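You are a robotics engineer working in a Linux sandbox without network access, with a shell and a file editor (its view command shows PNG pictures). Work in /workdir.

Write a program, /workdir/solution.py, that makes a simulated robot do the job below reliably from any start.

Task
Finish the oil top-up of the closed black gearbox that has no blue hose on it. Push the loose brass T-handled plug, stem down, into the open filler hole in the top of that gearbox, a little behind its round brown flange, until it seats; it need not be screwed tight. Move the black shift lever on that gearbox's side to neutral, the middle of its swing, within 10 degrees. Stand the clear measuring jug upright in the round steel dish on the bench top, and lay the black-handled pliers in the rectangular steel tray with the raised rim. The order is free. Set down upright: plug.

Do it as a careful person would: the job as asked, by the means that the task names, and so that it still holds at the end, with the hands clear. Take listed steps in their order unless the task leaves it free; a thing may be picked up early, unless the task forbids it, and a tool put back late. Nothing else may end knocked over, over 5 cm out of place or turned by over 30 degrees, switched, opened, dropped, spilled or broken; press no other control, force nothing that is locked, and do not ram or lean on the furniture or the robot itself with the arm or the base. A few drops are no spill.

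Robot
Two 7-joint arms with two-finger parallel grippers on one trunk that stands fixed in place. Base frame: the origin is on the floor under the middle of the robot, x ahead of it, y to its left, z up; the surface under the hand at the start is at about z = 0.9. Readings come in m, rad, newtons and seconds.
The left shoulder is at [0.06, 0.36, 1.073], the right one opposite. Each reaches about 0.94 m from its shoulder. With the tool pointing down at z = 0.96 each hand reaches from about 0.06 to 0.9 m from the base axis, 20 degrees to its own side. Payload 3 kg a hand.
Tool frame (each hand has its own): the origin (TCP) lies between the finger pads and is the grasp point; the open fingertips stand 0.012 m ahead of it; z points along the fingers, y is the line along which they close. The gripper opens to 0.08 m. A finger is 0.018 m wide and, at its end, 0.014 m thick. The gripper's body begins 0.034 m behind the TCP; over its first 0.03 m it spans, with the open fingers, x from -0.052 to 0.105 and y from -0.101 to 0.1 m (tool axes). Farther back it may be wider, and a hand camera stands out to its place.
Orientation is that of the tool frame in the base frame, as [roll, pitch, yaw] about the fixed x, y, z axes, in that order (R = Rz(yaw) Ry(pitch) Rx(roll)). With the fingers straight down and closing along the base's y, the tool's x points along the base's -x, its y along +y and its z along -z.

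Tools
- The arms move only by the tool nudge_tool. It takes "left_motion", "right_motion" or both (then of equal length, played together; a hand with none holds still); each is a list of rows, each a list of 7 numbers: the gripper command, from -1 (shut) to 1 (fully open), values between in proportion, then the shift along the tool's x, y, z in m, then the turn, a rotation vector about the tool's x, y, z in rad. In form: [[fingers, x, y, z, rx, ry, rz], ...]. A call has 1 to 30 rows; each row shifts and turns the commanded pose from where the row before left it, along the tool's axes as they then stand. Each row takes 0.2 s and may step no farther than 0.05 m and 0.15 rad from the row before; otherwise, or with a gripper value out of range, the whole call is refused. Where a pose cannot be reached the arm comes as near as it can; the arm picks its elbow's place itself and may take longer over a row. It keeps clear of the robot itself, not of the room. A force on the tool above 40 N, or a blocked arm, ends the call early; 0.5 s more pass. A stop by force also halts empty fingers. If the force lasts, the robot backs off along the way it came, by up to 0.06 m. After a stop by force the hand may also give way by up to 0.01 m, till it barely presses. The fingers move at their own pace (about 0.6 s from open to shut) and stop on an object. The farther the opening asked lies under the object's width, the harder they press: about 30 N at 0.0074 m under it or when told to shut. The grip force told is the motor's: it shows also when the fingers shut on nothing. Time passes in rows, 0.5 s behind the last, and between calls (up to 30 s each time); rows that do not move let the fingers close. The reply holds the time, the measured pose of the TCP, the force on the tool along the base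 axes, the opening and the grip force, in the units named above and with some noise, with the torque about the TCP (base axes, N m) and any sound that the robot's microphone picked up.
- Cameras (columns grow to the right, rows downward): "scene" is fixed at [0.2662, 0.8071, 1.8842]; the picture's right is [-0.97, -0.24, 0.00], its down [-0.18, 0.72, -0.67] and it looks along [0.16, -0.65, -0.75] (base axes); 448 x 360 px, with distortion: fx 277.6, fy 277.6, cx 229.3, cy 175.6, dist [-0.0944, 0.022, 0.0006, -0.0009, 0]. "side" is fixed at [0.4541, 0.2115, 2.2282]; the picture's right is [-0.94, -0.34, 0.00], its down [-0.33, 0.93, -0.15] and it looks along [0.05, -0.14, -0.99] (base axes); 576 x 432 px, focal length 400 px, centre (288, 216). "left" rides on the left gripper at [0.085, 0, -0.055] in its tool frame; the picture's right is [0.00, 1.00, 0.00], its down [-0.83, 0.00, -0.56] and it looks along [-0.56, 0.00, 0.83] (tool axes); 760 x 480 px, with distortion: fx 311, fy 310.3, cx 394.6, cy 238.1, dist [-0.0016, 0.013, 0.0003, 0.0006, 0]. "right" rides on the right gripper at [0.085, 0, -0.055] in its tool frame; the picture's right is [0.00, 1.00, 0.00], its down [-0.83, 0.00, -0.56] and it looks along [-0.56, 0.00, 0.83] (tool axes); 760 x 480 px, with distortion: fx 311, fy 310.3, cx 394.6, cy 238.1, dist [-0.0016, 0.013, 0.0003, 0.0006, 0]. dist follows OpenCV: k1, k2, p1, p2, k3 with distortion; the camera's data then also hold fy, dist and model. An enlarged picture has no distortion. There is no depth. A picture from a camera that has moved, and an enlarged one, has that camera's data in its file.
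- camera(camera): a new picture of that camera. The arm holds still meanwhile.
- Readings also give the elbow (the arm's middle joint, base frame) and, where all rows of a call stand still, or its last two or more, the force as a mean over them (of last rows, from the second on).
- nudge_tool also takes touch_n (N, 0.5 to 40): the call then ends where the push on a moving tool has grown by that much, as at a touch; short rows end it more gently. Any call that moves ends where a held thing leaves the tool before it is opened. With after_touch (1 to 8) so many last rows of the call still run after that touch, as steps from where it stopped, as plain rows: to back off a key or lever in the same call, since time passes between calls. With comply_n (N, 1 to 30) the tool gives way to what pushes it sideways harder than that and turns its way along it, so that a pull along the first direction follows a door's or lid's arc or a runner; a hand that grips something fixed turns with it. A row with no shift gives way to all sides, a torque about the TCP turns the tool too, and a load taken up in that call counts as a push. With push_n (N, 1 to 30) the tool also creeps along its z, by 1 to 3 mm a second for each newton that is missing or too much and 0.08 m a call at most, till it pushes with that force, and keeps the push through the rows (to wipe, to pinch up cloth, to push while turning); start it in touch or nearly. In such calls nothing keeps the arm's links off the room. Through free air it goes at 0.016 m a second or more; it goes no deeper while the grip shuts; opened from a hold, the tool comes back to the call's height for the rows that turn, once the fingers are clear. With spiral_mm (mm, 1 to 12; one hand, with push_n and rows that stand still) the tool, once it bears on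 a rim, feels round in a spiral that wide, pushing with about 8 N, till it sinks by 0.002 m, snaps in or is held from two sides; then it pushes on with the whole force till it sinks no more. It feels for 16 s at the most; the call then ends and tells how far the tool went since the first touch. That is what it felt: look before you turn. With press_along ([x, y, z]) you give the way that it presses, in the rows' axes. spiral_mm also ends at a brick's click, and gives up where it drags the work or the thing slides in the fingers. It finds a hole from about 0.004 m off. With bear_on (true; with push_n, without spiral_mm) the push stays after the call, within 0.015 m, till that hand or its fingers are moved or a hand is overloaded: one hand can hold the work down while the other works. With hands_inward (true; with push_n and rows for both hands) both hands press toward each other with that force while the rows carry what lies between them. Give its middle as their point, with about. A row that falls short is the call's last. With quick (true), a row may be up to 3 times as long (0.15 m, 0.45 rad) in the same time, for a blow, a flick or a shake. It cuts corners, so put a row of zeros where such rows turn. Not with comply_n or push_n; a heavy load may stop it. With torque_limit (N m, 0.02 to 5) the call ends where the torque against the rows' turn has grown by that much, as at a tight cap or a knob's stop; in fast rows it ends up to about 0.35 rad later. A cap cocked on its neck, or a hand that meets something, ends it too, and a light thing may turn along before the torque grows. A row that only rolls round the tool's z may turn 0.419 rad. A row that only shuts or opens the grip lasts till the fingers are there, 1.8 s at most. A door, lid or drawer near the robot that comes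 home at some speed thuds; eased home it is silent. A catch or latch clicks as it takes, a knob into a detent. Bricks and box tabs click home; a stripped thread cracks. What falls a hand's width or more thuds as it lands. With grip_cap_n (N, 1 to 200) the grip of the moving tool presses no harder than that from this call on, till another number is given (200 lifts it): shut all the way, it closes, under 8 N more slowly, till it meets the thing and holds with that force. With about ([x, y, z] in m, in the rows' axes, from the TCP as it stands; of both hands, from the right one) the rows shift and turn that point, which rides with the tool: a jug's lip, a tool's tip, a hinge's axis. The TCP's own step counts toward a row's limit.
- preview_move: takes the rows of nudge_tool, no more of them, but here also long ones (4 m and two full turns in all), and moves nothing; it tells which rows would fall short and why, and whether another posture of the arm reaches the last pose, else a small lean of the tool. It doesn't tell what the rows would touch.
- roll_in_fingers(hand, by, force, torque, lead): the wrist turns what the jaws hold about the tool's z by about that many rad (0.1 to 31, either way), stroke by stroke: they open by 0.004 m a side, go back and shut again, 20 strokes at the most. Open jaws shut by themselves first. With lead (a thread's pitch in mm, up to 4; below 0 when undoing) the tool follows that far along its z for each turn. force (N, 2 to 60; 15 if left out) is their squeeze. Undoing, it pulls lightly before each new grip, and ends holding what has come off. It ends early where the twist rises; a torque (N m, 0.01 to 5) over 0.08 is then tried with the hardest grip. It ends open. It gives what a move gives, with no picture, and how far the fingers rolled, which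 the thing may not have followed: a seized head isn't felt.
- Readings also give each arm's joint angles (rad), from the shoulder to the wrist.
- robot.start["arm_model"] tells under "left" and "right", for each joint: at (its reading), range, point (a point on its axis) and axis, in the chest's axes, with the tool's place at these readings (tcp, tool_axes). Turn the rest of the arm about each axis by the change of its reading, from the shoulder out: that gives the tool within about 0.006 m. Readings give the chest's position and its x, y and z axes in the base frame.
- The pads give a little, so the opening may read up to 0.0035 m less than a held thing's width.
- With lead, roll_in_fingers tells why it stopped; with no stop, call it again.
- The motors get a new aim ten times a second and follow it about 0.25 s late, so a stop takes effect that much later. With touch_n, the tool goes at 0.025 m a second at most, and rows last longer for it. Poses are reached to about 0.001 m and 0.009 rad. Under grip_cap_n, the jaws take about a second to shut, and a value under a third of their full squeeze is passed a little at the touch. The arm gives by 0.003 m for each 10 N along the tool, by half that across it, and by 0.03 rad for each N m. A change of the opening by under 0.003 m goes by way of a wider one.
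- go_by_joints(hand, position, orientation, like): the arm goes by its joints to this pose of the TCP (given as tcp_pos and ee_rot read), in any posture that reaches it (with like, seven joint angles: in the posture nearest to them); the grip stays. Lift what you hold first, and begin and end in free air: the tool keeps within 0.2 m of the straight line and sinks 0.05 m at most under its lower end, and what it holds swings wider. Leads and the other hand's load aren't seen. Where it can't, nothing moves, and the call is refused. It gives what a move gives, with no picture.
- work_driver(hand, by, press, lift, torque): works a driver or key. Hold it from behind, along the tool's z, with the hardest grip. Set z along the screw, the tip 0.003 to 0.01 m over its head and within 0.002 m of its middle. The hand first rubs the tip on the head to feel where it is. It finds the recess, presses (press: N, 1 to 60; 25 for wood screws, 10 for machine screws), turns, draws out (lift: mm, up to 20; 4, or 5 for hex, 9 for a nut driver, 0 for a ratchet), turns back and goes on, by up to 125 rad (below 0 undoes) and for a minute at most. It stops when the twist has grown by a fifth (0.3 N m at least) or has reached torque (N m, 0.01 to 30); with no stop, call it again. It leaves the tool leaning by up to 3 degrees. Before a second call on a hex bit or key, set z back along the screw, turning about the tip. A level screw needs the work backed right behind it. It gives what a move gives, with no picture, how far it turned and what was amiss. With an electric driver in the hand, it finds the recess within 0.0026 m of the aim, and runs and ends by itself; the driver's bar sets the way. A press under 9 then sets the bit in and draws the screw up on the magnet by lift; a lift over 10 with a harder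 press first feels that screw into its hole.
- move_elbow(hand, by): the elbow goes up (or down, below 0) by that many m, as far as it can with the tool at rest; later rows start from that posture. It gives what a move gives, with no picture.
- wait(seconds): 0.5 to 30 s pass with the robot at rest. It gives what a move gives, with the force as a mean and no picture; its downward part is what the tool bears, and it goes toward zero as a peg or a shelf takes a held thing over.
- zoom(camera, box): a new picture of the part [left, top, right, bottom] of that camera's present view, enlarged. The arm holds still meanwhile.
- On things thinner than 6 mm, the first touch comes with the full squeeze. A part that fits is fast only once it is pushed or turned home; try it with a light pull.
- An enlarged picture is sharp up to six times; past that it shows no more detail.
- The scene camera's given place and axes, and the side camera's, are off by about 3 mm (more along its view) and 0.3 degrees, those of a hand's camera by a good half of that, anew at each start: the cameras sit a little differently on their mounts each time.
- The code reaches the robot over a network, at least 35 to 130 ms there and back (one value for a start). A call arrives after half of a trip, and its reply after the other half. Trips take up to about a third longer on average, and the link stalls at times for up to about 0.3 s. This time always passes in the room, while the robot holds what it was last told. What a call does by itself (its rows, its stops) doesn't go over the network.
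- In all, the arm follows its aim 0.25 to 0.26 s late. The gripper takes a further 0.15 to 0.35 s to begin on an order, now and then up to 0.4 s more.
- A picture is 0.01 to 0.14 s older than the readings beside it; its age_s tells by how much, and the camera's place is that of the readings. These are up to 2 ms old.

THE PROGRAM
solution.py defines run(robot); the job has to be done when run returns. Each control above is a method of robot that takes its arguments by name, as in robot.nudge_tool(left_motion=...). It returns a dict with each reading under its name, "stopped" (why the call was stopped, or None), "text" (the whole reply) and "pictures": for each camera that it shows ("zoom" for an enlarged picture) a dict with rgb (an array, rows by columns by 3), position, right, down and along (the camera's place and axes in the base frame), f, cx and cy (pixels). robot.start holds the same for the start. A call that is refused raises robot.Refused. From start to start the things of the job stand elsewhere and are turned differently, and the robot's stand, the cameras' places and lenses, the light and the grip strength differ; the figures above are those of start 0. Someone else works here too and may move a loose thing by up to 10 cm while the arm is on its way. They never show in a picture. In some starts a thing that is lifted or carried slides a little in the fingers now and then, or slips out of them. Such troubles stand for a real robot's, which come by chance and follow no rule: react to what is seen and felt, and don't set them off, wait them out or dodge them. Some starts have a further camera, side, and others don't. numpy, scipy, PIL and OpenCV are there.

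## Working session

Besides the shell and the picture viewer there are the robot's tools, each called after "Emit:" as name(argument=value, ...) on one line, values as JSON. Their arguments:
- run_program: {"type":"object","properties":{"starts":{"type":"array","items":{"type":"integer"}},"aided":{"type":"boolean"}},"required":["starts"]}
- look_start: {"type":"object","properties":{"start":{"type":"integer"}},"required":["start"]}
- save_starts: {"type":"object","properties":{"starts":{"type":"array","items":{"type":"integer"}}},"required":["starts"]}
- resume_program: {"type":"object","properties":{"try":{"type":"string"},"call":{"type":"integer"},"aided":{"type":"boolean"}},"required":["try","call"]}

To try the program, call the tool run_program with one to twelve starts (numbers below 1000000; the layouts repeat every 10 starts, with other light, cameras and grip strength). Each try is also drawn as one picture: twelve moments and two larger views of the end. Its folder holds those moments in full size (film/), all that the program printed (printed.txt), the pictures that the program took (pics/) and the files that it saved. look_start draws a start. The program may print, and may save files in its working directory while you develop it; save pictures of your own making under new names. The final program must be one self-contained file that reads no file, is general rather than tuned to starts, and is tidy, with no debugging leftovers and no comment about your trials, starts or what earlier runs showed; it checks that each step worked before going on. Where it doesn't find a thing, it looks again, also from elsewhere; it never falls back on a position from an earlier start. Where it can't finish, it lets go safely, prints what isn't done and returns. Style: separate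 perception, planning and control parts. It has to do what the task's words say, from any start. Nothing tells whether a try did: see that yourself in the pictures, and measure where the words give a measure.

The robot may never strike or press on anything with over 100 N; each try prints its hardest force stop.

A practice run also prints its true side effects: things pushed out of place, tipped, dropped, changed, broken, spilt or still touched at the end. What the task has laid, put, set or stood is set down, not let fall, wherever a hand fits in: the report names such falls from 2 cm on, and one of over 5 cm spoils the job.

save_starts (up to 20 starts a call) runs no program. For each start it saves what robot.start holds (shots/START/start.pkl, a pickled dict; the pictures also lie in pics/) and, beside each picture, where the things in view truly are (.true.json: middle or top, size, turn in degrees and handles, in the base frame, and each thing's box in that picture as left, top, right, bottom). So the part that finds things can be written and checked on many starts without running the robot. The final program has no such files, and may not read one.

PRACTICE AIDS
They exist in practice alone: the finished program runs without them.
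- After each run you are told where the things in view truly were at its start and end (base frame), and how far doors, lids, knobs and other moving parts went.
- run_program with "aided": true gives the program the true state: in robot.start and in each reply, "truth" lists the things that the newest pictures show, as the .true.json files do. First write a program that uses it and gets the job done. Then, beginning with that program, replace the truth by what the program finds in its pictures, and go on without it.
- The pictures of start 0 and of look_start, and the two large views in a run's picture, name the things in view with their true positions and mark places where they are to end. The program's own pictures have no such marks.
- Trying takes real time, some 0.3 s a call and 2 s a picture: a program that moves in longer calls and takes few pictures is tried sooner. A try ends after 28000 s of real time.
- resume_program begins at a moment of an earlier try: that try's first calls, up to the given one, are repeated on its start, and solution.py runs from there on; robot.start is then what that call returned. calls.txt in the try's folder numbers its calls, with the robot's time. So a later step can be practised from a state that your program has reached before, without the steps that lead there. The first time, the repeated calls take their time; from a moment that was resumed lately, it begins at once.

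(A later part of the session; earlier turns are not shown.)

```bash
cd /workdir && cat src/p3.py
```

```text
# ---------------------------------------------------------------- planning

SIDES = {"left": 1, "right": -1}
SHOULDER = np.array([0.06, 0.36, 1.073])
SHORTEST_REACH, LONGEST_REACH = 0.18, 0.705
WRIST_RANGE = (-3.25, 1.7)
TRAVEL_HEIGHT = BENCH + 0.22
MARGIN = 0.025
# Nothing is put down nearer to the robot than this, to keep it off the bench's edge.
NEAREST = 0.28
HOVER = {"plug": 0.06, "jug": 0.042, "pliers": 0.05}
# The jug is carried so low that it stays standing if it slips, and is raised only beside the dish.
LOW_CARRY = 0.028

# Balls (middle and radius, in the tool frame) that hold the hand, its camera and the wrist.
HAND_BALLS = np.array([*((0, y, z, 0.033) for y in (-0.07, -0.025, 0.025, 0.07) for z in (-0.066, -0.09)),
                       (-0.03, 0, -0.058, 0.024), (0.055, 0, -0.075, 0.015), (0.085, 0, -0.055, 0.026),
                       *((0, 0, z, 0.06) for z in (-0.15, -0.2, -0.25, -0.3))])
# Balls that hold a carried thing, in its own frame.
LOAD_BALLS = {
    "plug": np.array([(0, 0, 0.02, 0.024)]),
    "jug": np.array([(0, 0, 0.055, 0.055), (0, 0, 0.1, 0.065), (0.09, 0, 0.045, 0.02), (0.09, 0, 0.115, 0.025),
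                     *((x, y, 0.012, 0.012) for x, y in arc(0.039)[:-1:6])]),
    "pliers": np.array([(x, y, 0.007, 0.01) for x, y in ((-0.09, 0), (-0.04, 0), (0.02, -0.025), (0.02, 0.025),
                                                         (0.07, -0.025), (0.07, 0.025))]),
}

# The tool's pose in the thing's frame, the opening to come with, the least and greatest width that
# the fingers may meet, how much less good this grip is than the best one, and the cap on its force.
Grip = namedtuple("Grip", "tool opening narrowest widest cost squeeze", defaults=[200])
Plan = namedtuple("Plan", "cost hand grip goal")


def shoulder_of(hand):
    return SHOULDER * [1, SIDES[hand], 1]


def wrist_of(hand, tool):
    """The middle of the wrist, and the direction from the tool's axis to it."""
    flange = carry(tool, [0, 0, -0.207])
    inward = shoulder_of(hand) - flange
    inward -= tool[:3, 2] * (inward @ tool[:3, 2])
    inward /= np.linalg.norm(inward) + 1e-9
    return flange + 0.088 * inward, inward


def heading(hand, tool):
    """The tool's yaw, counted the way round that the last joint can turn, and about that joint's angle."""
    outward = tool[:3, 3] - shoulder_of(hand)
    bearing = math.atan2(outward[1], outward[0])
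    yaw = math.atan2(-tool[0, 1], tool[1, 1])
    joint = wrap(SIDES[hand] * (yaw - bearing) - np.mean(WRIST_RANGE)) + np.mean(WRIST_RANGE)
    return bearing + SIDES[hand] * joint, joint


def stretch(hand, tool):
    return np.linalg.norm(wrist_of(hand, tool)[0] - shoulder_of(hand))


def in_reach(hand, tool):
    return (SHORTEST_REACH < stretch(hand, tool) < LONGEST_REACH
            and WRIST_RANGE[0] < heading(hand, tool)[1] < WRIST_RANGE[1])


def between(hand, start, goal, step, swing):
    """Evenly spaced poses from start (left out) to goal, turning the way that the wrist can."""
    yaws = [heading(hand, pose)[0] for pose in (start, goal)]
    if gap(start, goal)[1] < 0.5:
        yaws[1] = yaws[0] + wrap(yaws[1] - yaws[0])
    first, last = (turn(-UP * yaw) @ pose[:3, :3] for yaw, pose in zip(yaws, (start, goal)))
    lean = Rotation.from_matrix(first.T @ last).as_rotvec()
    shift = goal[:3, 3] - start[:3, 3]
    count = max(1, math.ceil(np.linalg.norm(shift) / step),
                math.ceil((abs(yaws[1] - yaws[0]) + np.linalg.norm(lean)) / swing))
    return [make_pose(start[:3, 3] + part * shift,
                      turn(UP * np.interp(part, (0, 1), yaws)) @ first @ turn(part * lean))
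            for part in np.arange(1, count + 1) / count]


def carry_balls(pose, balls):
    return np.column_stack([carry(pose, balls[:, :3]), balls[:, 3]])


def finger_balls(opening):
    return np.array([(0, side * (opening / 2 + y), z, radius) for side in (-1, 1)
                     for y, z, radius in ((0.008, 0.002, 0.01), (0.014, -0.022, 0.014))])


def distance_to(world, names, balls):
    """The least distance from the balls to the named things."""
    least = 1.0
    for name in set(names) & set(world):
        local = carry(inverse(world[name]), balls[:, :3])
        for low, high in BOXES[name]:
            outside = np.maximum(np.subtract(low, local), np.subtract(local, high))
            depth = np.linalg.norm(np.maximum(outside, 0), axis=1) + np.minimum(outside.max(axis=1), 0)
            least = min(least, (depth - balls[:, 3]).min())
    return least


def clearance(world, hand, tool, opening, touching=(), load=None):
    """The room round the arm and its load. The fingers and the load may come to the things in touching."""
    wrist, inward = wrist_of(hand, tool)
    body = np.vstack([carry_balls(tool, HAND_BALLS), [*wrist, 0.075], [*(wrist + 0.1 * inward + 0.05 * UP), 0.07]])
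    tips = finger_balls(opening) if load is None else np.vstack([finger_balls(opening), load])
    others = set(world) - set(touching)
    return min(distance_to(world, others | set(touching) & {"gearbox"}, body), (body[:, 2] - body[:, 3]).min() - BENCH,
               distance_to(world, others, carry_balls(tool, tips)))


def route(world, hand, start, goal, opening, touching=(), load=None):
    """The shortest way up, across and down that keeps clear and in reach, or None."""
    def room(tool):
        return clearance(world, hand, tool, opening, touching, load)

    def lifted(pose, height, pull):
        return shifted(pose, [-pull, 0, max(height - pose[2, 3], 0)])

    def ends(pose):
        return pose, backed(pose, 0.09), shifted(pose, [-0.1, 0, 0.02 if load is None else 0])

    def length(way):
        legs = np.linalg.norm(np.diff([pose[:3, 3] for pose in way], axis=0), axis=1)
        return legs.sum() + 0.01 * np.count_nonzero(legs)

    needed = min(MARGIN, room(start) - 0.004, room(goal) - 0.004)
    lowest = max(start[2, 3], goal[2, 3])
    if load is None and np.linalg.norm(start[:2, 3] - goal[:2, 3]) > 0.13:
        lowest = max(lowest, TRAVEL_HEIGHT)
    heights = [lowest] + [height for height in BENCH + np.array([0.15, 0.22, 0.3, 0.38]) if height > lowest]
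    ways = [[start, leave, lifted(leave, height, first), lifted(enter, height, second), enter, goal]
            for leave in ends(start) for enter in ends(goal)
            for height in heights for first in (0, 0.05, 0.12) for second in (0, 0.05, 0.12)]
    if min(start[2, 3], goal[2, 3]) > TRAVEL_HEIGHT:
        ways.append([start, goal])
    for way in sorted(ways, key=length):
        tools = (tool for a, b in zip(way, way[1:]) for tool in between(hand, a, b, 0.02, 0.15))
        if all(SHORTEST_REACH - 0.01 < stretch(hand, tool) < LONGEST_REACH + 0.01 and room(tool) >= needed
               for tool in tools):
            return [pose for before, pose in zip(way, way[1:]) if max(gap(before, pose)) > 1e-4]
    return None


def low_way(world, hand, start, goal, load):
    """Closely spaced poses from start to the goal, on the level of start, as far as the load is clear of the dish."""
    way = route(world, hand, start, raised(goal, start[2, 3] - goal[2, 3]), 0, ["dish"], load) or []
    tools = (tool for a, b in zip([start] + way, way) for tool in between(hand, a, b, 0.005, 0.04))
    return [start, *takewhile(lambda tool: distance_to(world, ["dish"], carry_balls(tool, load)) > 0.018, tools)]


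def pose_cost(world, hand, tool, hover, opening, touching):
    """How awkward it is to come to this pose from the one that hovers over it: infinite where it cannot be done."""
    if not (in_reach(hand, tool) and in_reach(hand, hover)):
        return math.inf
    room = min(clearance(world, hand, pose, opening, touching) for pose in (tool, hover))
    if room < 0:
        return math.inf
    farthest = carry(tool, HAND_BALLS[:, :3])[:, 0].max()
    return (3 * max(0.0, 1 - room / MARGIN) ** 2 + 0.1 * (heading(hand, tool)[1] - np.mean(WRIST_RANGE)) ** 2
            + 10 * max(0.0, stretch(hand, hover) - 0.62) + 30 * max(0.0, 0.23 - stretch(hand, tool))
            + 3 * farthest - 2 * SIDES[hand] * tool[1, 3])


def high_stop(world, hand, tool, opening, touching):
    """The farthest pose straight behind the tool's from which to look, as far as reach and room allow."""
    for distance in (0.11, 0.09, 0.07):
        stop = backed(tool, distance)
        if in_reach(hand, stop) and clearance(world, hand, stop, opening, touching) > 0.005:
            return stop
    return backed(tool, 0.055)


def without(world, name):
    return {other: pose for other, pose in world.items() if other != name}


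def touchable(world, name):
    """A thing and what it may rest on."""
    if name == "pliers":
        return [name, "tray"]
    place = middle_of(name, world[name])
    return [name] + {0: [], DISH_FLOOR: ["dish"], HOLE_FLOOR: ["gearbox"]}[round(floor_under(world, place) - BENCH, 4)]


def is_upright(pose):
    return tilt_of(pose) < 0.4


def is_propped(name, pose):
    """Whether these are the pliers, lying on something raised."""
    return name == "pliers" and middle_of(name, pose)[2] > BENCH + 0.013


def is_covered(world, name):
    """Whether this is the jug, with a part of it under the gearbox's flange or casing."""
    if name != "jug" or "gearbox" not in world:
        return False
    x, y, _ = (carry(inverse(world["gearbox"]) @ world[name], JUG_EDGES[:, :3]) - FLANGE_MIDDLE).T
    return bool(((x > -0.008) & (np.abs(y) < FLANGE_RADIUS + 0.03)).any())


def rim_room(world, tool, opening):
    """How far the closing fingertips stay from the tray's rim."""
    swept = np.array([(x, y, 0.008, 0.004) for x in (-0.005, 0.005)
                      for y in np.linspace(-1, 1, 9) * (opening / 2 + 0.01)])
    return distance_to(world, ["tray"], carry_balls(tool, swept))


def grip_pose(world, name, grip):
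    """The tool's pose for a grip. Pliers are taken from straight above, propped ones deeper if no rim is near."""
    tool = world[name] @ grip.tool
    if name != "pliers":
        return tool
    tool = tool_down(carry(tool, [0, 0, 0.008]) + UP * 0.008, math.atan2(-tool[1, 0], -tool[0, 0]))
    deeper = backed(tool, -np.clip(tool[2, 3] - BENCH - 0.016, 0, 0.004))
    return deeper if rim_room(world, deeper, grip.opening) > 0.005 else tool


def rests_squarely(world, name):
    """Whether a thing rests on a flat floor without leaning on anything, so that its height is known."""
    tilts = [tilt_of(rest) for rest in PLUG_RESTS] if name == "plug" else [0.0]
    return "gearbox" not in touchable(world, name) and any(abs(tilt_of(world[name]) - tilt) < 0.04 for tilt in tilts)


def firm_grips(name):
    """The ways to take an upright thing: the jug by its wall, the pliers by a handle, the plug by its bar."""
    flips = (0, math.pi)
    if name == "jug":
        wall = make_pose([JUG_RIM - 0.002, 0, JUG_HEIGHT - 0.029], turn([0, 0.08, 0]))
        return [Grip(standing(0, 0, side * angle, 0) @ wall @ tool_down([0, 0, 0], math.pi / 2 + flip),
                     0.05, 0.0015, 0.009, abs(angle - 1.5))
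                for side in (-1, 1) for angle in (1.0, 1.25, 1.5, 1.75, 2.0) for flip in flips]
    if name == "pliers":
        return [Grip(tool_down([*handle[1:3].mean(axis=0), 0.014], math.atan2(*(handle[2] - handle[1])[::-1]) + flip),
                     0.024, 0.004, 0.015, 0) for handle in PLIERS_HANDLES for flip in flips]
    return [Grip(tool_down([0, 0, BAR_HEIGHT - 0.0015], flip, lean), 0.036, 0.003, 0.012, 4 * abs(lean))
            for flip in flips for lean in (-0.2, 0, 0.2)]


def handle_grips():
    """The ways to take the jug by the bend of its handle, from above or from outside, with the camera above it."""
    return [Grip(tool_down(JUG_BEND, flip, lean), 0.04, 0.012, 0.028, 1 + abs(lean))
            for flip, leans in ((0, (0, 0.3, 0.6, 0.9, 1.2)), (math.pi, (0, -0.3))) for lean in leans]


def bar_end_grips(pose):
    """The ways to take a lying plug lightly by the two ends of its bar, if that is level."""
    if abs(pose[2, 0]) > 0.3:
        return []
    place = carry(pose, [0, 0, BAR_HEIGHT]) + UP * 0.008
    return [Grip(inverse(pose) @ tool_down(place, yaw_of(pose) + side * math.pi / 2, lean), 0.06, 0.036, 0.048,
                 4 * abs(lean), squeeze=4) for side in (-1, 1) for lean in (-0.45, -0.25, 0, 0.25)]


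def loose_grips(pose):
    """The ways to take the plug anyhow, best square to its bar."""
    place = middle_of("plug", pose) + UP * 0.006
    tools = [(tool_down(place, yaw_of(pose) + yaw, lean), 2 * abs(lean) + 1.5 * abs(math.sin(2 * yaw)))
             for yaw in np.arange(16) * math.pi / 8 for lean in (-0.35, 0, 0.35, 0.7, 1.0)]
    return [Grip(inverse(pose) @ tool, 0.06, 0.003, 0.05, cost) for tool, cost in tools]


def goals_for(name, world):
    """The poses in which a thing may end, each with how much less good it is than the best."""
    if name == "plug":
        return [(world["gearbox"] @ standing(0, 0, yaw, HOLE_FLOOR), 0) for yaw in np.arange(12) * math.pi / 6]
    if name == "pliers":
        return [(world["tray"] @ standing(0, aside, flip + yaw, 0.002) @ standing(0.01, 0, 0, 0),
                 2 * abs(yaw) + 12 * abs(aside))
                for flip in (0, math.pi) for yaw, aside in ((0, 0), (-0.25, 0), (0.25, 0), (0, -0.03), (0, 0.03))]
    x, y = world["dish"][:2, 3]
    return [(standing(x, y, math.pi + yaw, BENCH + DISH_FLOOR), max(0.0, abs(yaw) - 0.6) ** 2)
            for yaw in np.arange(-12, 12) * math.pi / 12]


def goal_plans(world, name, hand, grip, start, goals):
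    """The ways to put down a thing that this hand holds by this grip, coming from start; the best first."""
    plans = []
    others = without(world, name)
    for goal, cost in goals:
        tool = goal @ grip.tool
        touching = touchable({**others, name: goal}, name) if name == "plug" else []
        cost += pose_cost(others, hand, tool, raised(tool, HOVER[name]), grip.opening, touching)
        cost += 0.3 * abs(heading(hand, tool)[0] - heading(hand, start)[0])
        if name == "jug":
            cost += 4 * max(0.0, 1 - distance_to(world, ["gearbox"], carry_balls(goal, LOAD_BALLS[name])) / MARGIN)
        plans.append(Plan(cost, hand, grip, goal))
    return sorted((plan for plan in plans if plan.cost < math.inf), key=lambda plan: plan.cost)


def grip_options(world, name, grips, failed):
    """Cost, hand and grip of each way to get at a thing. Those near a failed one, or the tray's rim, cost more."""
    options = []
    for hand in SIDES:
        for grip in grips:
            tool = grip_pose(world, name, grip)
            cost = grip.cost + pose_cost(world, hand, tool, backed(tool, HOVER[name]), grip.opening,
                                         touchable(world, name))
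            cost += 10 * max(0.0, 1 - rim_room(world, tool, grip.opening) / MARGIN) ** 2 if name == "pliers" else 0
            cost += sum(6 if angle < 0.15 else 3 for distance, angle in map(partial(gap, tool), failed)
                        if distance < 0.012)
            if cost < math.inf:
                options.append((cost, hand, grip))
    return options


def whole_plans(world, name, options, goals):
    """The ways to take a thing and bring it to one of the goals, the best first."""
    plans = [end._replace(cost=cost + end.cost) for cost, hand, grip in options
             for end in goal_plans(world, name, hand, grip, world[name] @ grip.tool, goals)[:1]]
    return sorted(plans, key=lambda plan: plan.cost)


def plans_to_goal(world, name, failed):
    if is_covered(world, name) or not (name == "pliers" or is_upright(world[name])):
        return []
    return whole_plans(world, name, grip_options(world, name, firm_grips(name), failed), goals_for(name, world))


def plans_to_stand(world, name, failed):
    """The ways to stand the plug up where it lies on the bench."""
    pose = world[name]
    grips = bar_end_grips(pose) if not is_upright(pose) and touchable(world, name) == [name] else []
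    return whole_plans(world, name, grip_options(world, name, grips, failed), [(pose, 0)])


def plans_to_put_aside(world, name, failed, home):
    """The ways to bring the plug to a free place near its home, from where it can be taken on to its goal."""
    pose, others = world[name], without(world, name)
    middle = middle_of(name, pose)
    options = grip_options(world, name, loose_grips(pose), failed)
    places = [home[:2, 3] + (x, y) for x in np.arange(-3, 2) * 0.04 for y in np.arange(-10, 11) * 0.04]
    for place in sorted(places, key=lambda place: np.linalg.norm(place - home[:2, 3])):
        upright = standing(*place, yaw_of(pose))
        if place[0] < NEAREST or distance_to(others, others, carry_balls(upright, LOAD_BALLS[name])) < 0.04:
            continue
        goal = shifted(pose, [*(place - middle[:2]), BENCH - floor_under(world, middle)])
        plans = whole_plans(world, name, options, [(goal, 0)])
        if plans and plans_to_goal({**others, name: upright}, name, []):
            return plans
    return []


def plans_to_draw_out(world, name, failed):
    """The ways to slide the jug straight to a near, free place, from where it can be taken on to its goal."""
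    pose, others = world[name], without(world, name)
    if not is_upright(pose) or touchable(world, name) != [name]:
        return []
    options = grip_options(world, name, firm_grips(name) + handle_grips(), failed)
    for way, angle in product((0.04, 0.07, 0.1, 0.13), (0, -0.5, 0.5, -1.0, 1.0)):
        steps = [shifted(pose, turn(UP * angle) @ [-part, 0, 0]) for part in np.linspace(0, way, 8)]
        rooms = np.array([[distance_to(others, [other], carry_balls(step, LOAD_BALLS[name])) for other in others]
                          for step in steps])
        if steps[-1][0, 3] < NEAREST or rooms[-1].min() < MARGIN or (rooms < np.minimum(rooms[0], 0.01)).any():
            continue
        free = [(cost, hand, grip) for cost, hand, grip in options
                if all(clearance(others, hand, step @ grip.tool, grip.opening) >= 0 for step in steps)]
        if free and plans_to_goal({**others, name: steps[-1]}, name, []):
            return whole_plans(world, name, free, [(steps[-1], 0)])
    return []


def is_done(name, world):
    """Whether a thing is seen where the job wants it."""
    pose = inverse(world[DESTINATIONS[name]]) @ world[name]
    if name == "pliers":
        corners = carry(pose, [(-0.1, -0.005, 0), (0.08, -0.03, 0), (0.08, 0.03, 0)])
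        return bool((np.abs(corners[:, :2]) < np.divide(TRAY_FLOOR, 2) + 0.003).all()) and tilt_of(pose) < 0.25
    if name == "jug":
        return np.linalg.norm(pose[:2, 3]) < 0.018 and tilt_of(pose) < 0.1
    return np.linalg.norm(pose[:3, 3] - UP * HOLE_FLOOR) < 0.009 and tilt_of(pose) < 0.25
```

```bash
cd /workdir && sed -n 1,330p src/p4.py
```

```text
# ---------------------------------------------------------------- control

# Places of the left hand (mirrored for the right) and its lean, from which the bench is searched.
# An idle hand waits at the last.
LOOKOUTS = [((0.31, 0.27, 1.37), 0.1), ((0.47, 0.2, 1.37), 0.0), ((0.25, 0.14, 1.3), 0.15), ((0.42, 0.46, 1.33), 0.1)]
LOW_STOP = {"plug": 0.035, "jug": 0.051, "pliers": 0.035}
# How far above its planned place a thing may touch down and still be inside its vessel.
REST_SLACK = {"jug": 0.021, "pliers": 0.06}
ATTEMPTS = 8


class Setback(Exception):
    """Something did not go as planned; the step has to begin again."""


class Arm:
    """One arm with its gripper and camera."""

    def __init__(self, robot, hand):
        self.robot, self.hand = robot, hand
        self.read(robot.start)
        self.aim, self.asked_opening = self.pose, 0.08
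        self.lens = robot.start["pictures"][hand]
        axes = np.column_stack([self.lens[axis] for axis in ("right", "down", "along")])
        self.mount = inverse(self.pose) @ make_pose(self.lens["position"], axes)

    def call(self, control, **arguments):
        try:
            return getattr(self.robot, control)(**arguments)
        except self.robot.Refused as refusal:
            raise Setback(f"refused: {refusal}") from refusal

    def read(self, reply):
        axes = Rotation.from_euler("xyz", reply[self.hand + "_ee_rot"]).as_matrix()
        self.pose = make_pose(reply[self.hand + "_tcp_pos"], axes)
        self.opening = float(reply[self.hand + "_gripper_width"])

    def rows(self, poses):
        fingers = float(np.clip(self.asked_opening / 0.04 - 1, -1, 1))
        steps = (inverse(a) @ b for a, b in zip(poses, poses[1:]))
        return [[fingers, *step[:3, 3].tolist(), *Rotation.from_matrix(step[:3, :3]).as_rotvec().tolist()]
                for step in steps]

    def send(self, rows, **options):
        reply = self.call("nudge_tool", **{self.hand + "_motion": rows}, **options)
        self.read(reply)
        if reply["stopped"]:
            self.aim = self.pose
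        return reply["stopped"]

    def move_through(self, poses, **options):
        """Go through poses, one to a row. With touch_n, tell whether the hand touched something on the way."""
        rows = self.rows([self.aim] + poses)
        for first in range(0, len(rows), 30):
            stopped = self.send(rows[first:first + 30], **options)
            if stopped and "touch_n" in options:
                return True
            if stopped:
                raise Setback(stopped)
        distance, angle = gap(self.pose, poses[-1])
        self.aim = poses[-1] if distance < 0.006 and angle < 0.04 else self.pose
        if distance > 0.03 or angle > 0.2:
            raise Setback(f"the {self.hand} arm fell short")
        return False

    def move(self, goal, step=0.04, swing=0.12, **options):
        return self.move_through(between(self.hand, self.aim, goal, step, swing), **options)

    def trim(self, goal, within=0.001):
        """Take out what is left between the measured pose and the goal."""
        for _ in range(4):
            distance, angle = gap(self.pose, goal)
            if distance < within and angle < 0.01:
                break
            self.aim = self.pose
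            self.move(goal, 0.01)
        if gap(self.pose, goal)[0] > 0.004:
            raise Setback(f"the {self.hand} arm fell short")
        self.aim = goal

    def feel_down(self, goal):
        """Go down to a pose and a little beyond, gently at the end. Tell whether the hand touched something."""
        return self.move(raised(goal, 0.012), 0.005, touch_n=3) or self.move(raised(goal, -0.012), 0.002, touch_n=3)

    def stay(self, rows=1, **options):
        return self.send(self.rows([self.aim] * (rows + 1)), **options)

    def press(self, **options):
        stopped = self.stay(5, **options)
        self.aim = self.pose
        return stopped

    def set_fingers(self, opening, squeeze=200):
        self.asked_opening = opening
        self.stay(grip_cap_n=squeeze)

    def can_follow(self, goals):
        """Whether the arm can go through these poses, by the robot's own preview."""
        poses = [self.aim]
        for goal in goals:
            poses += between(self.hand, poses[-1], goal, 0.5, 1.0)
        reply = self.call("preview_move", **{self.hand + "_motion": self.rows(poses)})
        return "every row is in reach" in reply["text"]

    def pixel_of(self, place):
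        """Where the camera has a place in its picture, and how far ahead of it that is."""
        x, y, depth = carry(inverse(self.pose @ self.mount), place)
        depth = max(depth, 0.03)
        return np.array([self.lens["cx"], self.lens["cy"]]) + self.lens["f"] * np.array([x, y]) / depth, depth

    def look(self, place=None, radius=None):
        """A new view: the whole picture, or enlarged to that radius round a place."""
        if place is not None:
            pixel, depth = self.pixel_of(place)
            size = np.array(self.lens["rgb"].shape[1::-1])
            half = size / size[1] * max(radius * self.lens["f"] / depth, size[1] / 12)
            if half[1] < 0.45 * size[1]:
                pixel = np.clip(pixel, half, size - half)
                box = [int(side) for side in (*(pixel - half), *(pixel + half))]
                return View(self.call("zoom", camera=self.hand, box=box)["pictures"]["zoom"], self.pose, self.opening)
        return View(self.call("camera", camera=self.hand)["pictures"][self.hand], self.pose, self.opening)

    def look_at(self, name, pose, extra=0.015):
        return self.look(middle_of(name, pose), SHAPES[name].radius + extra)


# A thing in a hand: the arm, the thing's name, the plan, the tool's pose when it closed, and how high to carry it.
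Load = namedtuple("Load", "arm name plan origin hover")


class Job:
    """The steps of the job, and what is known of the things on the bench."""

    def __init__(self, robot):
        self.arms = {hand: Arm(robot, hand) for hand in SIDES}
        self.world = {}
        self.homes = {}
        self.last_seen = {}
        self.misses = {name: [] for name in SHAPES}
        self.failed_grips = []
        self.load = None
        self.held = None

    # ---- moving about

    def travel(self, arm, goal, touching=()):
        """Go round what is in the way, slowly when carrying something."""
        carrying = self.load is not None and self.load.arm is arm
        world, balls = self.world, None
        if carrying:
            world, balls = without(world, self.load.name), carry_balls(self.held, LOAD_BALLS[self.load.name])
        way = route(world, arm.hand, arm.aim, goal, max(arm.opening, arm.asked_opening), touching, balls)
        if way is None:
            raise Setback(f"no free way for the {arm.hand} hand")
        for pose in way:
            if carrying:
                arm.move(pose, 0.022, 0.1)
                self.check_hold()
            else:
                arm.move(pose, 0.04, 0.13)

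    def go_to_lookout(self, arm, number=-1):
        place, lean = LOOKOUTS[number]
        goal = tool_down(np.multiply(place, [1, SIDES[arm.hand], 1]), 0, lean)
        if max(gap(arm.aim, goal)) > 0.02:
            self.travel(arm, goal)

    def work_with(self, hand):
        """The arm of this hand, once the other is out of its way."""
        for arm in self.arms.values():
            if arm.hand != hand:
                self.go_to_lookout(arm)
        return self.arms[hand]

    # ---- looking

    def look_out(self, number):
        """Both hands' views from one of the lookouts."""
        for arm in sorted(self.arms.values(), key=lambda arm: SIDES[arm.hand] * arm.pose[1, 3]):
            self.go_to_lookout(arm, number)
            if arm.opening < 0.07:
                arm.set_fingers(0.08)
        return [arm.look() for arm in self.arms.values()]

    def search(self, names):
        """Look over the bench, from one lookout after another, till the named things are clearly seen."""
        views, fits = [], {name: [] for name in names if name not in self.world}
        for number in range(len(LOOKOUTS)):
            unsure = [name for name in fits if not any(is_sure(name, found) for found in fits[name])]
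            if not unsure:
                return
            views = self.look_out(number) + views[:2]
            for name in unsure:
                fits[name] += [self.look_closer(name, guess, views[:2])
                               for guess in likely_places(name, views, self.world, self.last_seen.get(name))]
                self.note(name, fits[name])

    def look_closer(self, name, guess, views, reach=0.015):
        """The fit near a likely place, enlarged by the camera that has it best in view.

        It counts for less far from the last known place. Each miss at its place halves its lead over the least score.
        """
        def in_view(view):
            spots = middle_of(name, guess) + np.insert(arc(SHAPES[name].radius)[::6], 2, 0, axis=1)
            return sample(view.free, view.project(spots)[None]).mean() - 0.3 * np.linalg.norm(spots[0] - view.eye)

        arm, _ = max(zip(self.arms.values(), views), key=lambda pair: in_view(pair[1]))
        pose, score = find_near(name, arm.look_at(name, guess, reach + 0.005), self.world, guess, reach)
        if way_gone(name, pose, self.last_seen.get(name, pose)) > 0.2 and name != "plug":
            score *= 0.87
        misses = sum(way_gone(name, pose, missed) < 0.03 for missed in self.misses[name])
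        return Fit(pose, score - max(0.0, score - SHAPES[name].least_score) * (1 - 0.5 ** misses))

    def note(self, name, fits):
        """Note a thing's pose by the best of the fits. False if none is good enough."""
        good = [found for found in fits if found.score >= SHAPES[name].least_score]
        if good:
            self.world[name] = best_of(good).pose
        return bool(good)

    def miss(self, name, complaint="no {} where expected"):
        """Forget a thing's place, and trust that place less from now on."""
        self.misses[name].append(self.world.pop(name))
        raise Setback(complaint.format(name))

    def follow(self, name, view, reach=0.12):
        """Note a thing's pose anew from one view. Where the thing is expected, a poorer fit will do."""
        if not self.note(name, [find_near(name, view, self.world, self.world[name], reach, trust=1.4)]):
            self.miss(name)

    def note_if_moved(self, name, found):
        if is_sure(name, found) and way_gone(name, self.world[name], found.pose) > 0.02:
            self.world[name] = found.pose

    def need(self, *names):
        """Look for whatever is not known, and make sure that the named things are."""
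        self.search(THINGS)
        for name in names:
            if name not in self.world:
                raise Setback(f"no {name} found")

    def has_stayed(self, name):
        """False if a thing that was put in its vessel, or the vessel, is now clearly seen elsewhere."""
        views = self.look_out(0)
        for thing in (DESTINATIONS[name], name):
            self.note_if_moved(thing, self.look_closer(thing, self.world[thing], views, 0.11))
        return is_done(name, self.world)

    # ---- taking

    def choose(self, name, planner):
        """The planner's best plan for a thing that the arm's joints allow, or None. The other arm has made way."""
        for plan in planner(self.world, name, self.failed_grips)[:8]:
            take, put = grip_pose(self.world, name, plan.grip), plan.goal @ plan.grip.tool
            stops = [backed(take, HOVER[name]), take, backed(take, HOVER[name]), raised(put, HOVER[name]), put]
            arm = self.work_with(plan.hand)
            first = high_stop(self.world, plan.hand, take, plan.grip.opening, touchable(self.world, name))
            way = route(self.world, plan.hand, arm.aim, first, max(arm.opening, plan.grip.opening))
            if way is not None and arm.can_follow(stops):
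                return plan
        return None

    def come_down(self, arm, name, grip):
        """Lower the open fingers round a thing, looking at each stop. False if it has moved or the way is blocked."""
        planned = self.world[name]
        arm.asked_opening = grip.opening
        tool = grip_pose(self.world, name, grip)
        self.travel(arm, high_stop(self.world, arm.hand, tool, grip.opening, touchable(self.world, name)))
        views = [arm.look_at(name, planned, 0.1)]
        self.follow(name, views[0])
        if way_gone(name, planned, self.world[name]) > 0.02 or gap(planned, self.world[name])[1] > 0.3:
            return False
        arm.move(backed(grip_pose(self.world, name, grip), LOW_STOP[name]), 0.02)
        views.append(arm.look_at(name, self.world[name]))
        pose = fit_resting(name, views, self.world[name], rests_squarely(self.world, name)).pose
        tool = grip_pose({**self.world, name: pose}, name, grip)
        if is_at(name, views[-1], pose):
            self.world[name] = pose
            arm.trim(backed(tool, LOW_STOP[name]), 0.0015)
            arm.move(tool, 0.003, touch_n=3)
            if gap(arm.pose, tool)[0] < 0.006 and is_at(name, arm.look_at(name, pose), pose):
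                return True
        self.failed_grips.append(tool)
        arm.move(backed(arm.aim, LOW_STOP[name] + 0.015 - gap(arm.aim, tool)[0]), 0.012)
        return False

    def close_on(self, arm, name, plan):
        """Shut the fingers on a thing. They level the pliers, but propped ones may hang low and are carried higher."""
        arm.set_fingers(0, plan.grip.squeeze)
        if arm.opening > plan.grip.widest - 0.002:
            arm.stay(5)
        if not plan.grip.narrowest < arm.opening < plan.grip.widest:
            self.failed_grips.append(arm.aim)
            raise Setback(f"the fingers did not close on the {name}")
        self.load = Load(arm, name, plan, arm.pose, HOVER[name] + 0.035 * is_propped(name, self.world[name]))
        self.held = inverse(plan.grip.tool) if name == "pliers" else inverse(arm.pose) @ self.world[name]
        self.homes.setdefault(name, self.world[name])

    def take(self, name, *planners):
        """Close a hand on a thing by the first planner that finds a way, anew whenever the approach fails.

        Give that planner.
        """
        for _ in range(ATTEMPTS):
            for planner in planners:
                plan = self.choose(name, planner)
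                if plan is not None:
                    break
            else:
                self.miss(name, "no way to take the {}")
            arm, tool = self.arms[plan.hand], grip_pose(self.world, name, plan.grip)
            try:
                arrived = self.come_down(arm, name, plan.grip)
            except Setback:
                self.failed_grips.append(tool)
                raise
            if arrived:
                self.close_on(arm, name, plan)
                return planner
        raise Setback(f"the fingers do not get round the {name}")

    def take_for_goal(self, name):
        """Take a thing by a grip that leads to its goal; if need be, first stand it up or bring it within reach."""
        for _ in range(ATTEMPTS):
            aside = partial(plans_to_put_aside, home=self.homes.get(name, self.world[name]))
            remedies = {"plug": {plans_to_stand: self.stand_plug_up, aside: self.put_aside},
                        "jug": {plans_to_draw_out: self.draw_out}}.get(name, {})
            planner = self.take(name, plans_to_goal, *remedies)
            if planner is plans_to_goal:
```

```bash
cd /workdir && sed -n 330,600p src/p4.py; cat dev/pslip.py; cat dev/dbg.py
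```

```text
            if planner is plans_to_goal:
                return
            remedies[planner]()
        raise Setback(f"the {name} does not come to stand within reach")

    def lift(self):
        arm = self.load.arm
        arm.move(backed(arm.aim, self.load.hover), 0.012)
        self.check_hold()

    def check_hold(self):
        arm, name, plan = self.load[:3]
        self.last_seen[name] = arm.pose @ self.held
        if arm.opening < plan.grip.narrowest:
            self.load = None
            raise Setback(f"the {name} slipped out of the fingers")

    # ---- putting down

    def goal_tool(self):
        """The tool's pose at which the held thing is at its goal."""
        arm, name, plan = self.load[:3]
        grip = plan.grip._replace(tool=inverse(self.held))
        plans = goal_plans(self.world, name, arm.hand, grip, arm.aim, goals_for(name, self.world))
        for tool in (plan.goal @ grip.tool for plan in plans[:8]):
            if arm.can_follow([raised(tool, self.load.hover), tool]):
                return tool
        raise Setback(f"the {DESTINATIONS[name]} is out of reach with the {name} held this way")

    def set_down(self, tool):
        """Carry the held thing to about this pose of the tool, and lower it till it touches."""
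        arm = self.load.arm
        self.travel(arm, raised(tool, self.load.hover), list(DESTINATIONS.values()))
        arm.feel_down(tool)
        self.release()

    def put_straight_down(self):
        arm = self.load.arm
        with suppress(Setback):
            arm.move(raised(arm.aim, BENCH - arm.aim[2, 3]), 0.005, touch_n=3)
        self.release()

    def release(self):
        """Open the fingers, draw them back and look where the thing has come to rest. Give that view."""
        arm, name, plan = self.load[:3]
        tool, self.world[name], self.load = arm.aim, arm.pose @ self.held, None
        arm.set_fingers(plan.grip.opening)
        arm.move(backed(tool, LOW_STOP[name]), 0.012)
        arm.move(high_stop(self.world, arm.hand, tool, arm.opening, [name]))
        view = arm.look_at(name, self.world[name], 0.04)
        with suppress(Setback):
            self.follow(name, view, 0.04)
        self.need(name)
        return view

    def leave_at_goal(self):
        name = self.load.name
        view = self.release()
        if name != "plug":
            self.follow(DESTINATIONS[name], view, 0.03)
        if not is_done(name, self.world):
            raise Setback(f"the {name} did not stay at the goal")

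    def let_go(self):
        """After a setback: put a held thing back where it was taken, or else straight down, and free the hands."""
        with suppress(Setback):
            if self.load:
                self.check_hold()
                self.failed_grips.append(self.load.origin)
                self.set_down(self.load.origin)
        with suppress(Setback):
            if self.load:
                self.put_straight_down()
        for arm in self.arms.values():
            if arm.aim[2, 3] < LOOKOUTS[0][0][2] - 0.1 or not arm.asked_opening:
                with suppress(Setback):
                    arm.set_fingers(max(arm.asked_opening, arm.opening + 0.015, 0.025))
                    arm.move(backed(arm.aim, 0.055), 0.005, touch_n=8)

    # ---- the steps

    def shift_lever(self):
        """Close the fingers on the lever from both sides, which swings it upright into neutral."""
        self.need("gearbox")
        arm = self.work_with("right")
        arm.asked_opening = 0.07
        for _ in range(ATTEMPTS):
            gearbox = self.world["gearbox"]
            self.travel(arm, gearbox @ tool_down(LEVER_SHAFT + [0, -0.05, 0.1], math.pi / 2))
            lever, angle = lever_pose(arm.look(carry(gearbox, LEVER_SHAFT + UP * 0.015), 0.045), gearbox)
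            if lever.score < SHAPES["lever"].least_score:
                self.miss("gearbox")
            if abs(angle) < math.radians(5):
                return
            shaft = make_pose(lever.pose[:3, 3], gearbox[:3, :3])
            tool = shaft @ tool_down([0, -0.002, 0.029], math.pi / 2)
            arm.move(raised(tool, 0.035), 0.02)
            arm.trim(raised(tool, 0.03))
            if not arm.move(tool, 0.005, touch_n=5):
                for opening in (0.04, 0.025, 0.0):
                    arm.set_fingers(opening, 15)
                arm.set_fingers(0.07)
            arm.move(raised(arm.aim, 0.05), 0.02)
        raise Setback("the shift lever does not go to neutral")

    def carry_low(self):
        """Carry the jug just over the bench to beside the dish. If it slides down or meets something, leave it there."""
        arm = self.load.arm
        arm.move(backed(arm.aim, LOW_CARRY), 0.012)
        self.check_hold()
        self.note_if_moved("dish", find_near("dish", arm.look(), self.world, self.world["dish"], 0.12))
        way = low_way(without(self.world, "jug"), arm.hand, arm.aim, self.goal_tool(),
                      carry_balls(self.held, LOAD_BALLS["jug"]))
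        touched = arm.move_through(way, touch_n=5) or arm.move(raised(arm.aim, -LOW_CARRY / 2), 0.005, touch_n=3)
        self.check_hold()
        if touched:
            self.put_straight_down()
            raise Setback("the jug slid down in the fingers or met something")

    def hover_over(self, vessel):
        """Carry the held thing to above its vessel, following that if it has moved. Give the tool's goal."""
        arm, hover = self.load.arm, self.load.hover
        tool = self.goal_tool()
        for _ in range(ATTEMPTS):
            self.travel(arm, raised(tool, hover))
            self.follow(vessel, arm.look())
            planned, tool = tool, self.goal_tool()
            distance, angle = gap(planned, tool)
            if distance < 0.015 and angle < 0.1:
                arm.trim(raised(tool, hover), 0.003)
                return tool
        raise Setback(f"no steady sight of the {vessel}")

    def move_into(self, name):
        """Stand the jug in the dish, or lay the pliers in the tray."""
        vessel = DESTINATIONS[name]
        self.need(vessel, name)
        self.take_for_goal(name)
        arm = self.load.arm
        if name == "jug":
            self.carry_low()
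        else:
            self.lift()
        tool = self.hover_over(vessel)
        touched = arm.feel_down(tool)
        self.check_hold()
        if not touched or arm.pose[2, 3] > tool[2, 3] + REST_SLACK[name]:
            self.lift()
            raise Setback(f"the {name} did not come to rest in the {vessel}")
        self.leave_at_goal()

    def draw_out(self):
        """Slide the held jug, barely lifted, to the planned place or till it meets something, and leave it there."""
        arm, name, plan, origin = self.load[:4]
        goal = shifted(origin, (plan.goal - self.world[name])[:3, 3] * [1, 1, 0])
        if any(arm.move(pose, 0.005, touch_n=5) for pose in (raised(origin, 0.002), raised(goal, 0.002), goal)):
            self.failed_grips.append(origin)
        self.release()

    def put_aside(self):
        self.lift()
        self.set_down(self.load.plan.goal @ self.load.plan.grip.tool)

    def stand_plug_up(self):
        """Lift the plug, held lightly by the ends of its bar, so that it swings stem down, and stand it there."""
        arm = self.load.arm
        arm.move(raised(arm.aim, 0.036), 0.004)
        arm.stay(4, grip_cap_n=1)
        self.check_hold()
        lying = arm.pose @ self.held
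        hanging = hanging_pose(arm.look_at("plug", lying, 0.02), lying)
        arm.move(raised(arm.aim, -0.03), 0.003, touch_n=1.5)
        foot = -BAR_HEIGHT * hanging[:3, 2]
        arm.move(shifted(arm.aim, [foot[0], foot[1], -0.001]), 0.002)
        bar = carry(arm.pose @ self.held, UP * BAR_HEIGHT)
        self.held = inverse(arm.pose) @ standing(*bar[:2], yaw_of(lying))
        self.release()

    def find_filler(self, arm):
        """Measure the filler hole from two heights, by the camera that also sees the held plug."""
        views = []
        for height in (HOVER["plug"], 0.03):
            self.travel(arm, raised(self.goal_tool(), height), ["gearbox"] if views else [])
            views.append(arm.look_at("filler", self.world["gearbox"]))
            self.check_hold()
            if not self.note("gearbox", [filler_pose(views, self.world["gearbox"])]):
                self.miss("gearbox")

    def is_fast(self, arm):
        """Try the held plug with a light pull. If it holds, press it home once more."""
        arm.press(push_n=1)
        fast = arm.move(raised(arm.aim, 0.005), 0.001, touch_n=4)
        if fast:
            arm.press(push_n=12)
            arm.press(push_n=1)
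        self.check_hold()
        return fast

    def push_in(self, arm):
        """Push the held plug down into the hole; if it rests on the ring, feel round for the hole."""
        self.held = plug_in_hand(arm.look_at("plug", arm.pose @ self.held, 0.005), arm.pose, self.held)
        seated = self.goal_tool()
        self.travel(arm, raised(seated, 0.025), ["gearbox"])
        if not arm.move(raised(seated, 0.012), 0.005, touch_n=4):
            arm.trim(raised(seated, 0.01), 0.0007)
        for feeling in ({}, {"spiral_mm": 4}):
            if arm.move(raised(seated, -0.01), 0.002, touch_n=4):
                arm.press(push_n=12, **feeling)
                if self.is_fast(arm):
                    return
        raise Setback("the plug did not go into the filler hole")

    def seat_plug(self):
        self.need("gearbox", "plug")
        self.take_for_goal("plug")
        arm = self.load.arm
        if not (is_done("plug", self.world) and self.is_fast(arm)):
            self.lift()
            self.find_filler(arm)
            self.push_in(arm)
        self.leave_at_goal()

    def attempt(self, thing, step):
        """Carry out a step, beginning again after each setback. Tell whether it is done."""
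        for _ in range(ATTEMPTS):
            try:
                step()
                return True
            except Setback as setback:
                print(f"{thing}: {setback}")
                self.let_go()
                self.world.pop(thing, None)
        return False


def run(robot):
    job = Job(robot)
    steps = {
        "gearbox": (job.shift_lever, "the shift lever is not in neutral"),
        "jug": (partial(job.move_into, "jug"), "the jug does not stand in the dish"),
        "pliers": (partial(job.move_into, "pliers"), "the pliers do not lie in the tray"),
        "plug": (job.seat_plug, "the plug is not seated in the filler hole"),
    }
    done = {thing: job.attempt(thing, step) for thing, (step, _) in steps.items()}
    for thing in ("jug", "pliers"):
        with suppress(Setback):
            if done[thing] and not job.has_stayed(thing):
                done[thing] = job.attempt(thing, steps[thing][0])
    for arm in job.arms.values():
        with suppress(Setback):
            job.go_to_lookout(arm)
    for thing, (_, complaint) in steps.items():
        if not done[thing]:
            print("Not done:", complaint)
# dev: carry the plug up and down over its home till it slips; record where it ends
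_C = dict(squeeze=[200], rounds=8, legs=30, at=(-0.177, 0.104), deeper=0.0)
_fg = firm_grips
def firm_grips(name):
    return [g._replace(squeeze=_C['now'], tool=backed(g.tool, -_C['deeper'])) if name == 'plug' else g for g in _fg(name)]
def run(robot):
    out = []
    try:
        R = _Robot(robot); job = Job(R); _C['now'] = 200
        job.world.update({k: v for k, v in _tposes(_T).items() if k != 'filler'})
        for k in range(_C['rounds']):
            _C['now'] = _C['squeeze'][k % len(_C['squeeze'])]; job.failed_grips.clear(); st = {}
            def step():
                job.need('plug'); job.take_for_goal('plug'); job.lift(); a = st['a'] = job.load.arm
                tool = job.goal_tool(); g = job.world['gearbox'][:2, 3]
                A = shifted(a.aim, [*(g + _C['at'] - (a.aim @ job.held)[:2, 3]), 0]); job.travel(a, A); B = raised(A, 0.29)
                st['tilt'] = np.degrees(tilt_of(a.pose @ job.held)); st['lean'] = 180 - np.degrees(tilt_of(a.pose))
                try:
                    for st['leg'] in range(_C['legs']):
                        a.move(A if st['leg'] % 2 else B, 0.022, 0.1); job.check_hold()
                    job.set_down(raised(A, -0.06)); st['none'] = True
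                except Setback:
                    st['at'] = (a.pose @ job.held)[:3, 3]; job.load = None
            if not job.attempt('plug', step): out.append('NOT TAKEN'); break
            if 'none' in st: out.append(f"sq{_C['now']} no slip"); continue
            R.wait(seconds=2); job.let_go(); job.world.pop('plug', None); _T.pop('oil filler plug', None); job.look_out(0); R.camera(camera='scene'); t = _T.get('oil filler plug')
            out.append(f"sq{_C['now']} leg{st['leg']} h{100 * (st['at'][2] - BENCH):.0f} lean{st['lean']:.0f} " + (f"d({100 * (t['centre'][0] - st['at'][0]):.0f},{100 * (t['centre'][1] - st['at'][1]):.0f}) t{t['tilt']} z{t['centre'][2]:.2f}" if t else 'UNSEEN'))
            _log('SLIP', out[-1])
            if t and t['centre'][2] < 0.85: break
    except Exception: _log(_tb.format_exc()); _print(_tb.format_exc()[-300:])
    _print('RES', '; '.join(out))
print = lambda *a, **k: _print(*a, **k) if 'file' in k else _log('PRINT', *a)

# ======== debug tail
import time as _time, pickle as _pickle, traceback as _tb
np.set_printoptions(precision=4, suppress=True, linewidth=200)
_T = {}; _S = {'t': 0, 'n': 0}; _V = []
def _log(*a):
    with open('log.txt', 'a') as f: print(f"[{_S['n']:3d} {_S['t']:5.1f}]", *a, file=f)
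def _tposes(d):
    o = {}
    if 'bolted shift lever' in d: p = d['bolted shift lever']['pivot']; o['gearbox'] = o['filler'] = standing(p[0] + .006, p[1] + .1005, 0)
    if 'centre' in d.get('bolted gearbox', {}): p = d['bolted gearbox']['centre']; o['gearbox'] = o['filler'] = standing(p[0] - .069, p[1] + .0165, 0)
    if 'measuring jug' in d: t = d['measuring jug']; a = np.radians(t['yaw']); o['jug'] = standing(t['centre'][0] - .0145 * np.cos(a), t['centre'][1] - .0145 * np.sin(a), a, t['foot_top_z'][0])
    if 'top' in d.get('parts dish', {}): o['dish'] = standing(*d['parts dish']['top'][:2], 0)
    if 'top' in d.get('drying tray', {}): t = d['drying tray']; o['tray'] = standing(*t['top'][:2], np.radians(t['yaw']))
    if 'circlip pliers' in d: t = d['circlip pliers']; o['pliers'] = standing(*t['centre'][:2], np.radians(t['yaw']), t['foot_top_z'][0] + .002) @ inverse(standing(.572, .369, -np.pi / 2)) @ standing(0.5585, 0.378, np.radians(83.6))
    if 'oil filler plug' in d: t = d['oil filler plug']; o['plug'] = standing(*t['centre'][:2], np.radians(t['yaw']), t['foot_top_z'][0])
    return o
def _ps(name, P):
    s = f"{name} ({P[0,3]:.4f},{P[1,3]:.4f},{P[2,3]:.4f}) y{np.degrees(yaw_of(P)):.0f} t{np.degrees(tilt_of(P)):.0f}"
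    T = _tposes(_T).get(name)
    if T is not None: s += f" err{np.round(1e3*(P[:3,3]-T[:3,3]),1)} {np.degrees(wrap(yaw_of(P)-yaw_of(T), np.pi if name in('tray','plug') else 2*np.pi)):.0f}"
    return s
class _Robot:
    def __init__(s, r):
        s._r = r; s.Refused = r.Refused; s.start = dict(r.start)
        if 'left_tcp_pos' not in s.start or 'left' not in s.start.get('pictures', {}) or 'right' not in s.start['pictures']:
            s.start = dict(r.wait(seconds=0.5)); s.start['pictures'] = {h: r.camera(camera=h)['pictures'][h] for h in SIDES}
        s._note(s.start)
    def _note(s, r):
        for x in r.get('truth') or []: _T.setdefault(x['name'], {}).update(x)
        _S['t'] = r.get('t', _S['t'])
    def __getattr__(s, k):
        f = getattr(s._r, k)
        def g(**a):
            r = f(**a); _S['n'] += 1; s._note(r)
            if k == 'nudge_tool':
                h = 'left' if 'left_motion' in a else 'right'; o = {x: y for x, y in a.items() if 'motion' not in x}
                hs = [l for l in r['text'].split('\n') if 'heard' in l or 'short' in l or 'felt' in l or 'spiral' in l]
                _log('   mv', h[0], len(a[h + '_motion']), o or '', np.array(r[h + '_tcp_pos']), 'w', r[h + '_gripper_width'], 'j7', r[h + '_joint angles'][6], ('STOP ' + (r['stopped'][:110] if 'as was asked' not in r['stopped'] else 'touch')) if r['stopped'] else '', str(hs)[:250] if hs else '')
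            if k == 'preview_move' and r['text'] != 'every row is in reach': _log('preview', r['text'][:400].replace('\n', ' | '))
            return r
        return g
def _wrapf(name, after):
    f = globals()[name]
    def g(*a, **k):
        t = _time.process_time(); r = f(*a, **k); after(r, _time.process_time() - t, *a, **k); return r
    globals()[name] = g
_look = Arm.look
def _lk(s, *a):
    v = _look(s, *a); v.n = _S['n']
    ok, j = cv2.imencode('.png', v.rgb)
    with open('views.pkl', 'ab') as f: _pickle.dump(dict(n=v.n, hand=s.hand, png=j, f=v.f, cx=v.middle[0], cy=v.middle[1], position=v.eye, right=v.axes[0], down=v.axes[1], along=v.axes[2], tool=s.pose, opening=s.opening, free=np.packbits(v.free > .5), truth=_pickle.loads(_pickle.dumps(_T)), world=dict(_S['job'].world), held=_S['job'].held), f)
    return v
Arm.look = _lk
_ji = Job.__init__
def _init(s, r): _S['job'] = s; _ji(s, r)
Job.__init__ = _init
_S['deep'] = 0
_sg = sightings
def sightings(name, views, *a):
    _S['deep'] += 1; t = _time.process_time(); r = _sg(name, views, *a); _S['deep'] -= 1
    _log('sight', len(views), [round(x.score, 2) for x in r[:5]], _ps(name, r[0].pose) if r else name, f'{_time.process_time()-t:.1f}s'); return r
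_wrapf('fit', lambda r, t, name, views, *a, **k: _S['deep'] or _log('  fit', [v.n for v in views], f'{r.score:.2f}', _ps(name, r.pose)))
_wrapf('lever_pose', lambda r, t, *a: _log('lever', f'{r[0].score:.2f}', round(np.degrees(r[1]), 1), 'true', _T.get('bolted shift lever', {}).get('now')))
_wrapf('plug_in_hand', lambda r, t, v, tool, held: _log('held', 'same' if gap(r, held)[1] < 1e-6 else 'SLID', _ps('plug', tool @ r), np.round(1e3 * held[:3, 3], 1), '->', np.round(1e3 * r[:3, 3], 1), 'true tilt', _T.get('oil filler plug', {}).get('tilt')))
_wrapf('hanging_pose', lambda r, t, *a: _log('hanging', _ps('plug', r)))
for _n in ('plans_to_goal', 'plans_to_stand', 'plans_to_put_aside', 'plans_to_draw_out'): _wrapf(_n, lambda r, t, w, name, *a, _n=_n, **k: (a and a[0] is not _S['job'].failed_grips) or _log(_n, name, len(r), [(p.hand[0], round(float(p.cost), 2), int(np.degrees(heading(p.hand, w[name] @ p.grip.tool)[0]))) for p in r[:4]], f'{t:.1f}s'))
_print = print
def print(*a, **k):
    if 'file' not in k: _log('PRINT', *a)
    _print(*a, **k)
_run = run
def run(robot):
    try: _run(_Robot(robot))
    except Exception: _log(_tb.format_exc()); _print(_tb.format_exc()[-600:])
_pi = Job.is_fast
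def _probe(s, arm):
    P = arm.pose @ s.held; r = _pi(s, arm); _log('CAL', r, arm.hand, _ps('plug', P), 'vs hole', np.round(1e3 * (P[:3, 3] - s.world['gearbox'][:3, 3] - UP * HOLE_FLOOR), 1)); return r
Job.is_fast = _probe
```

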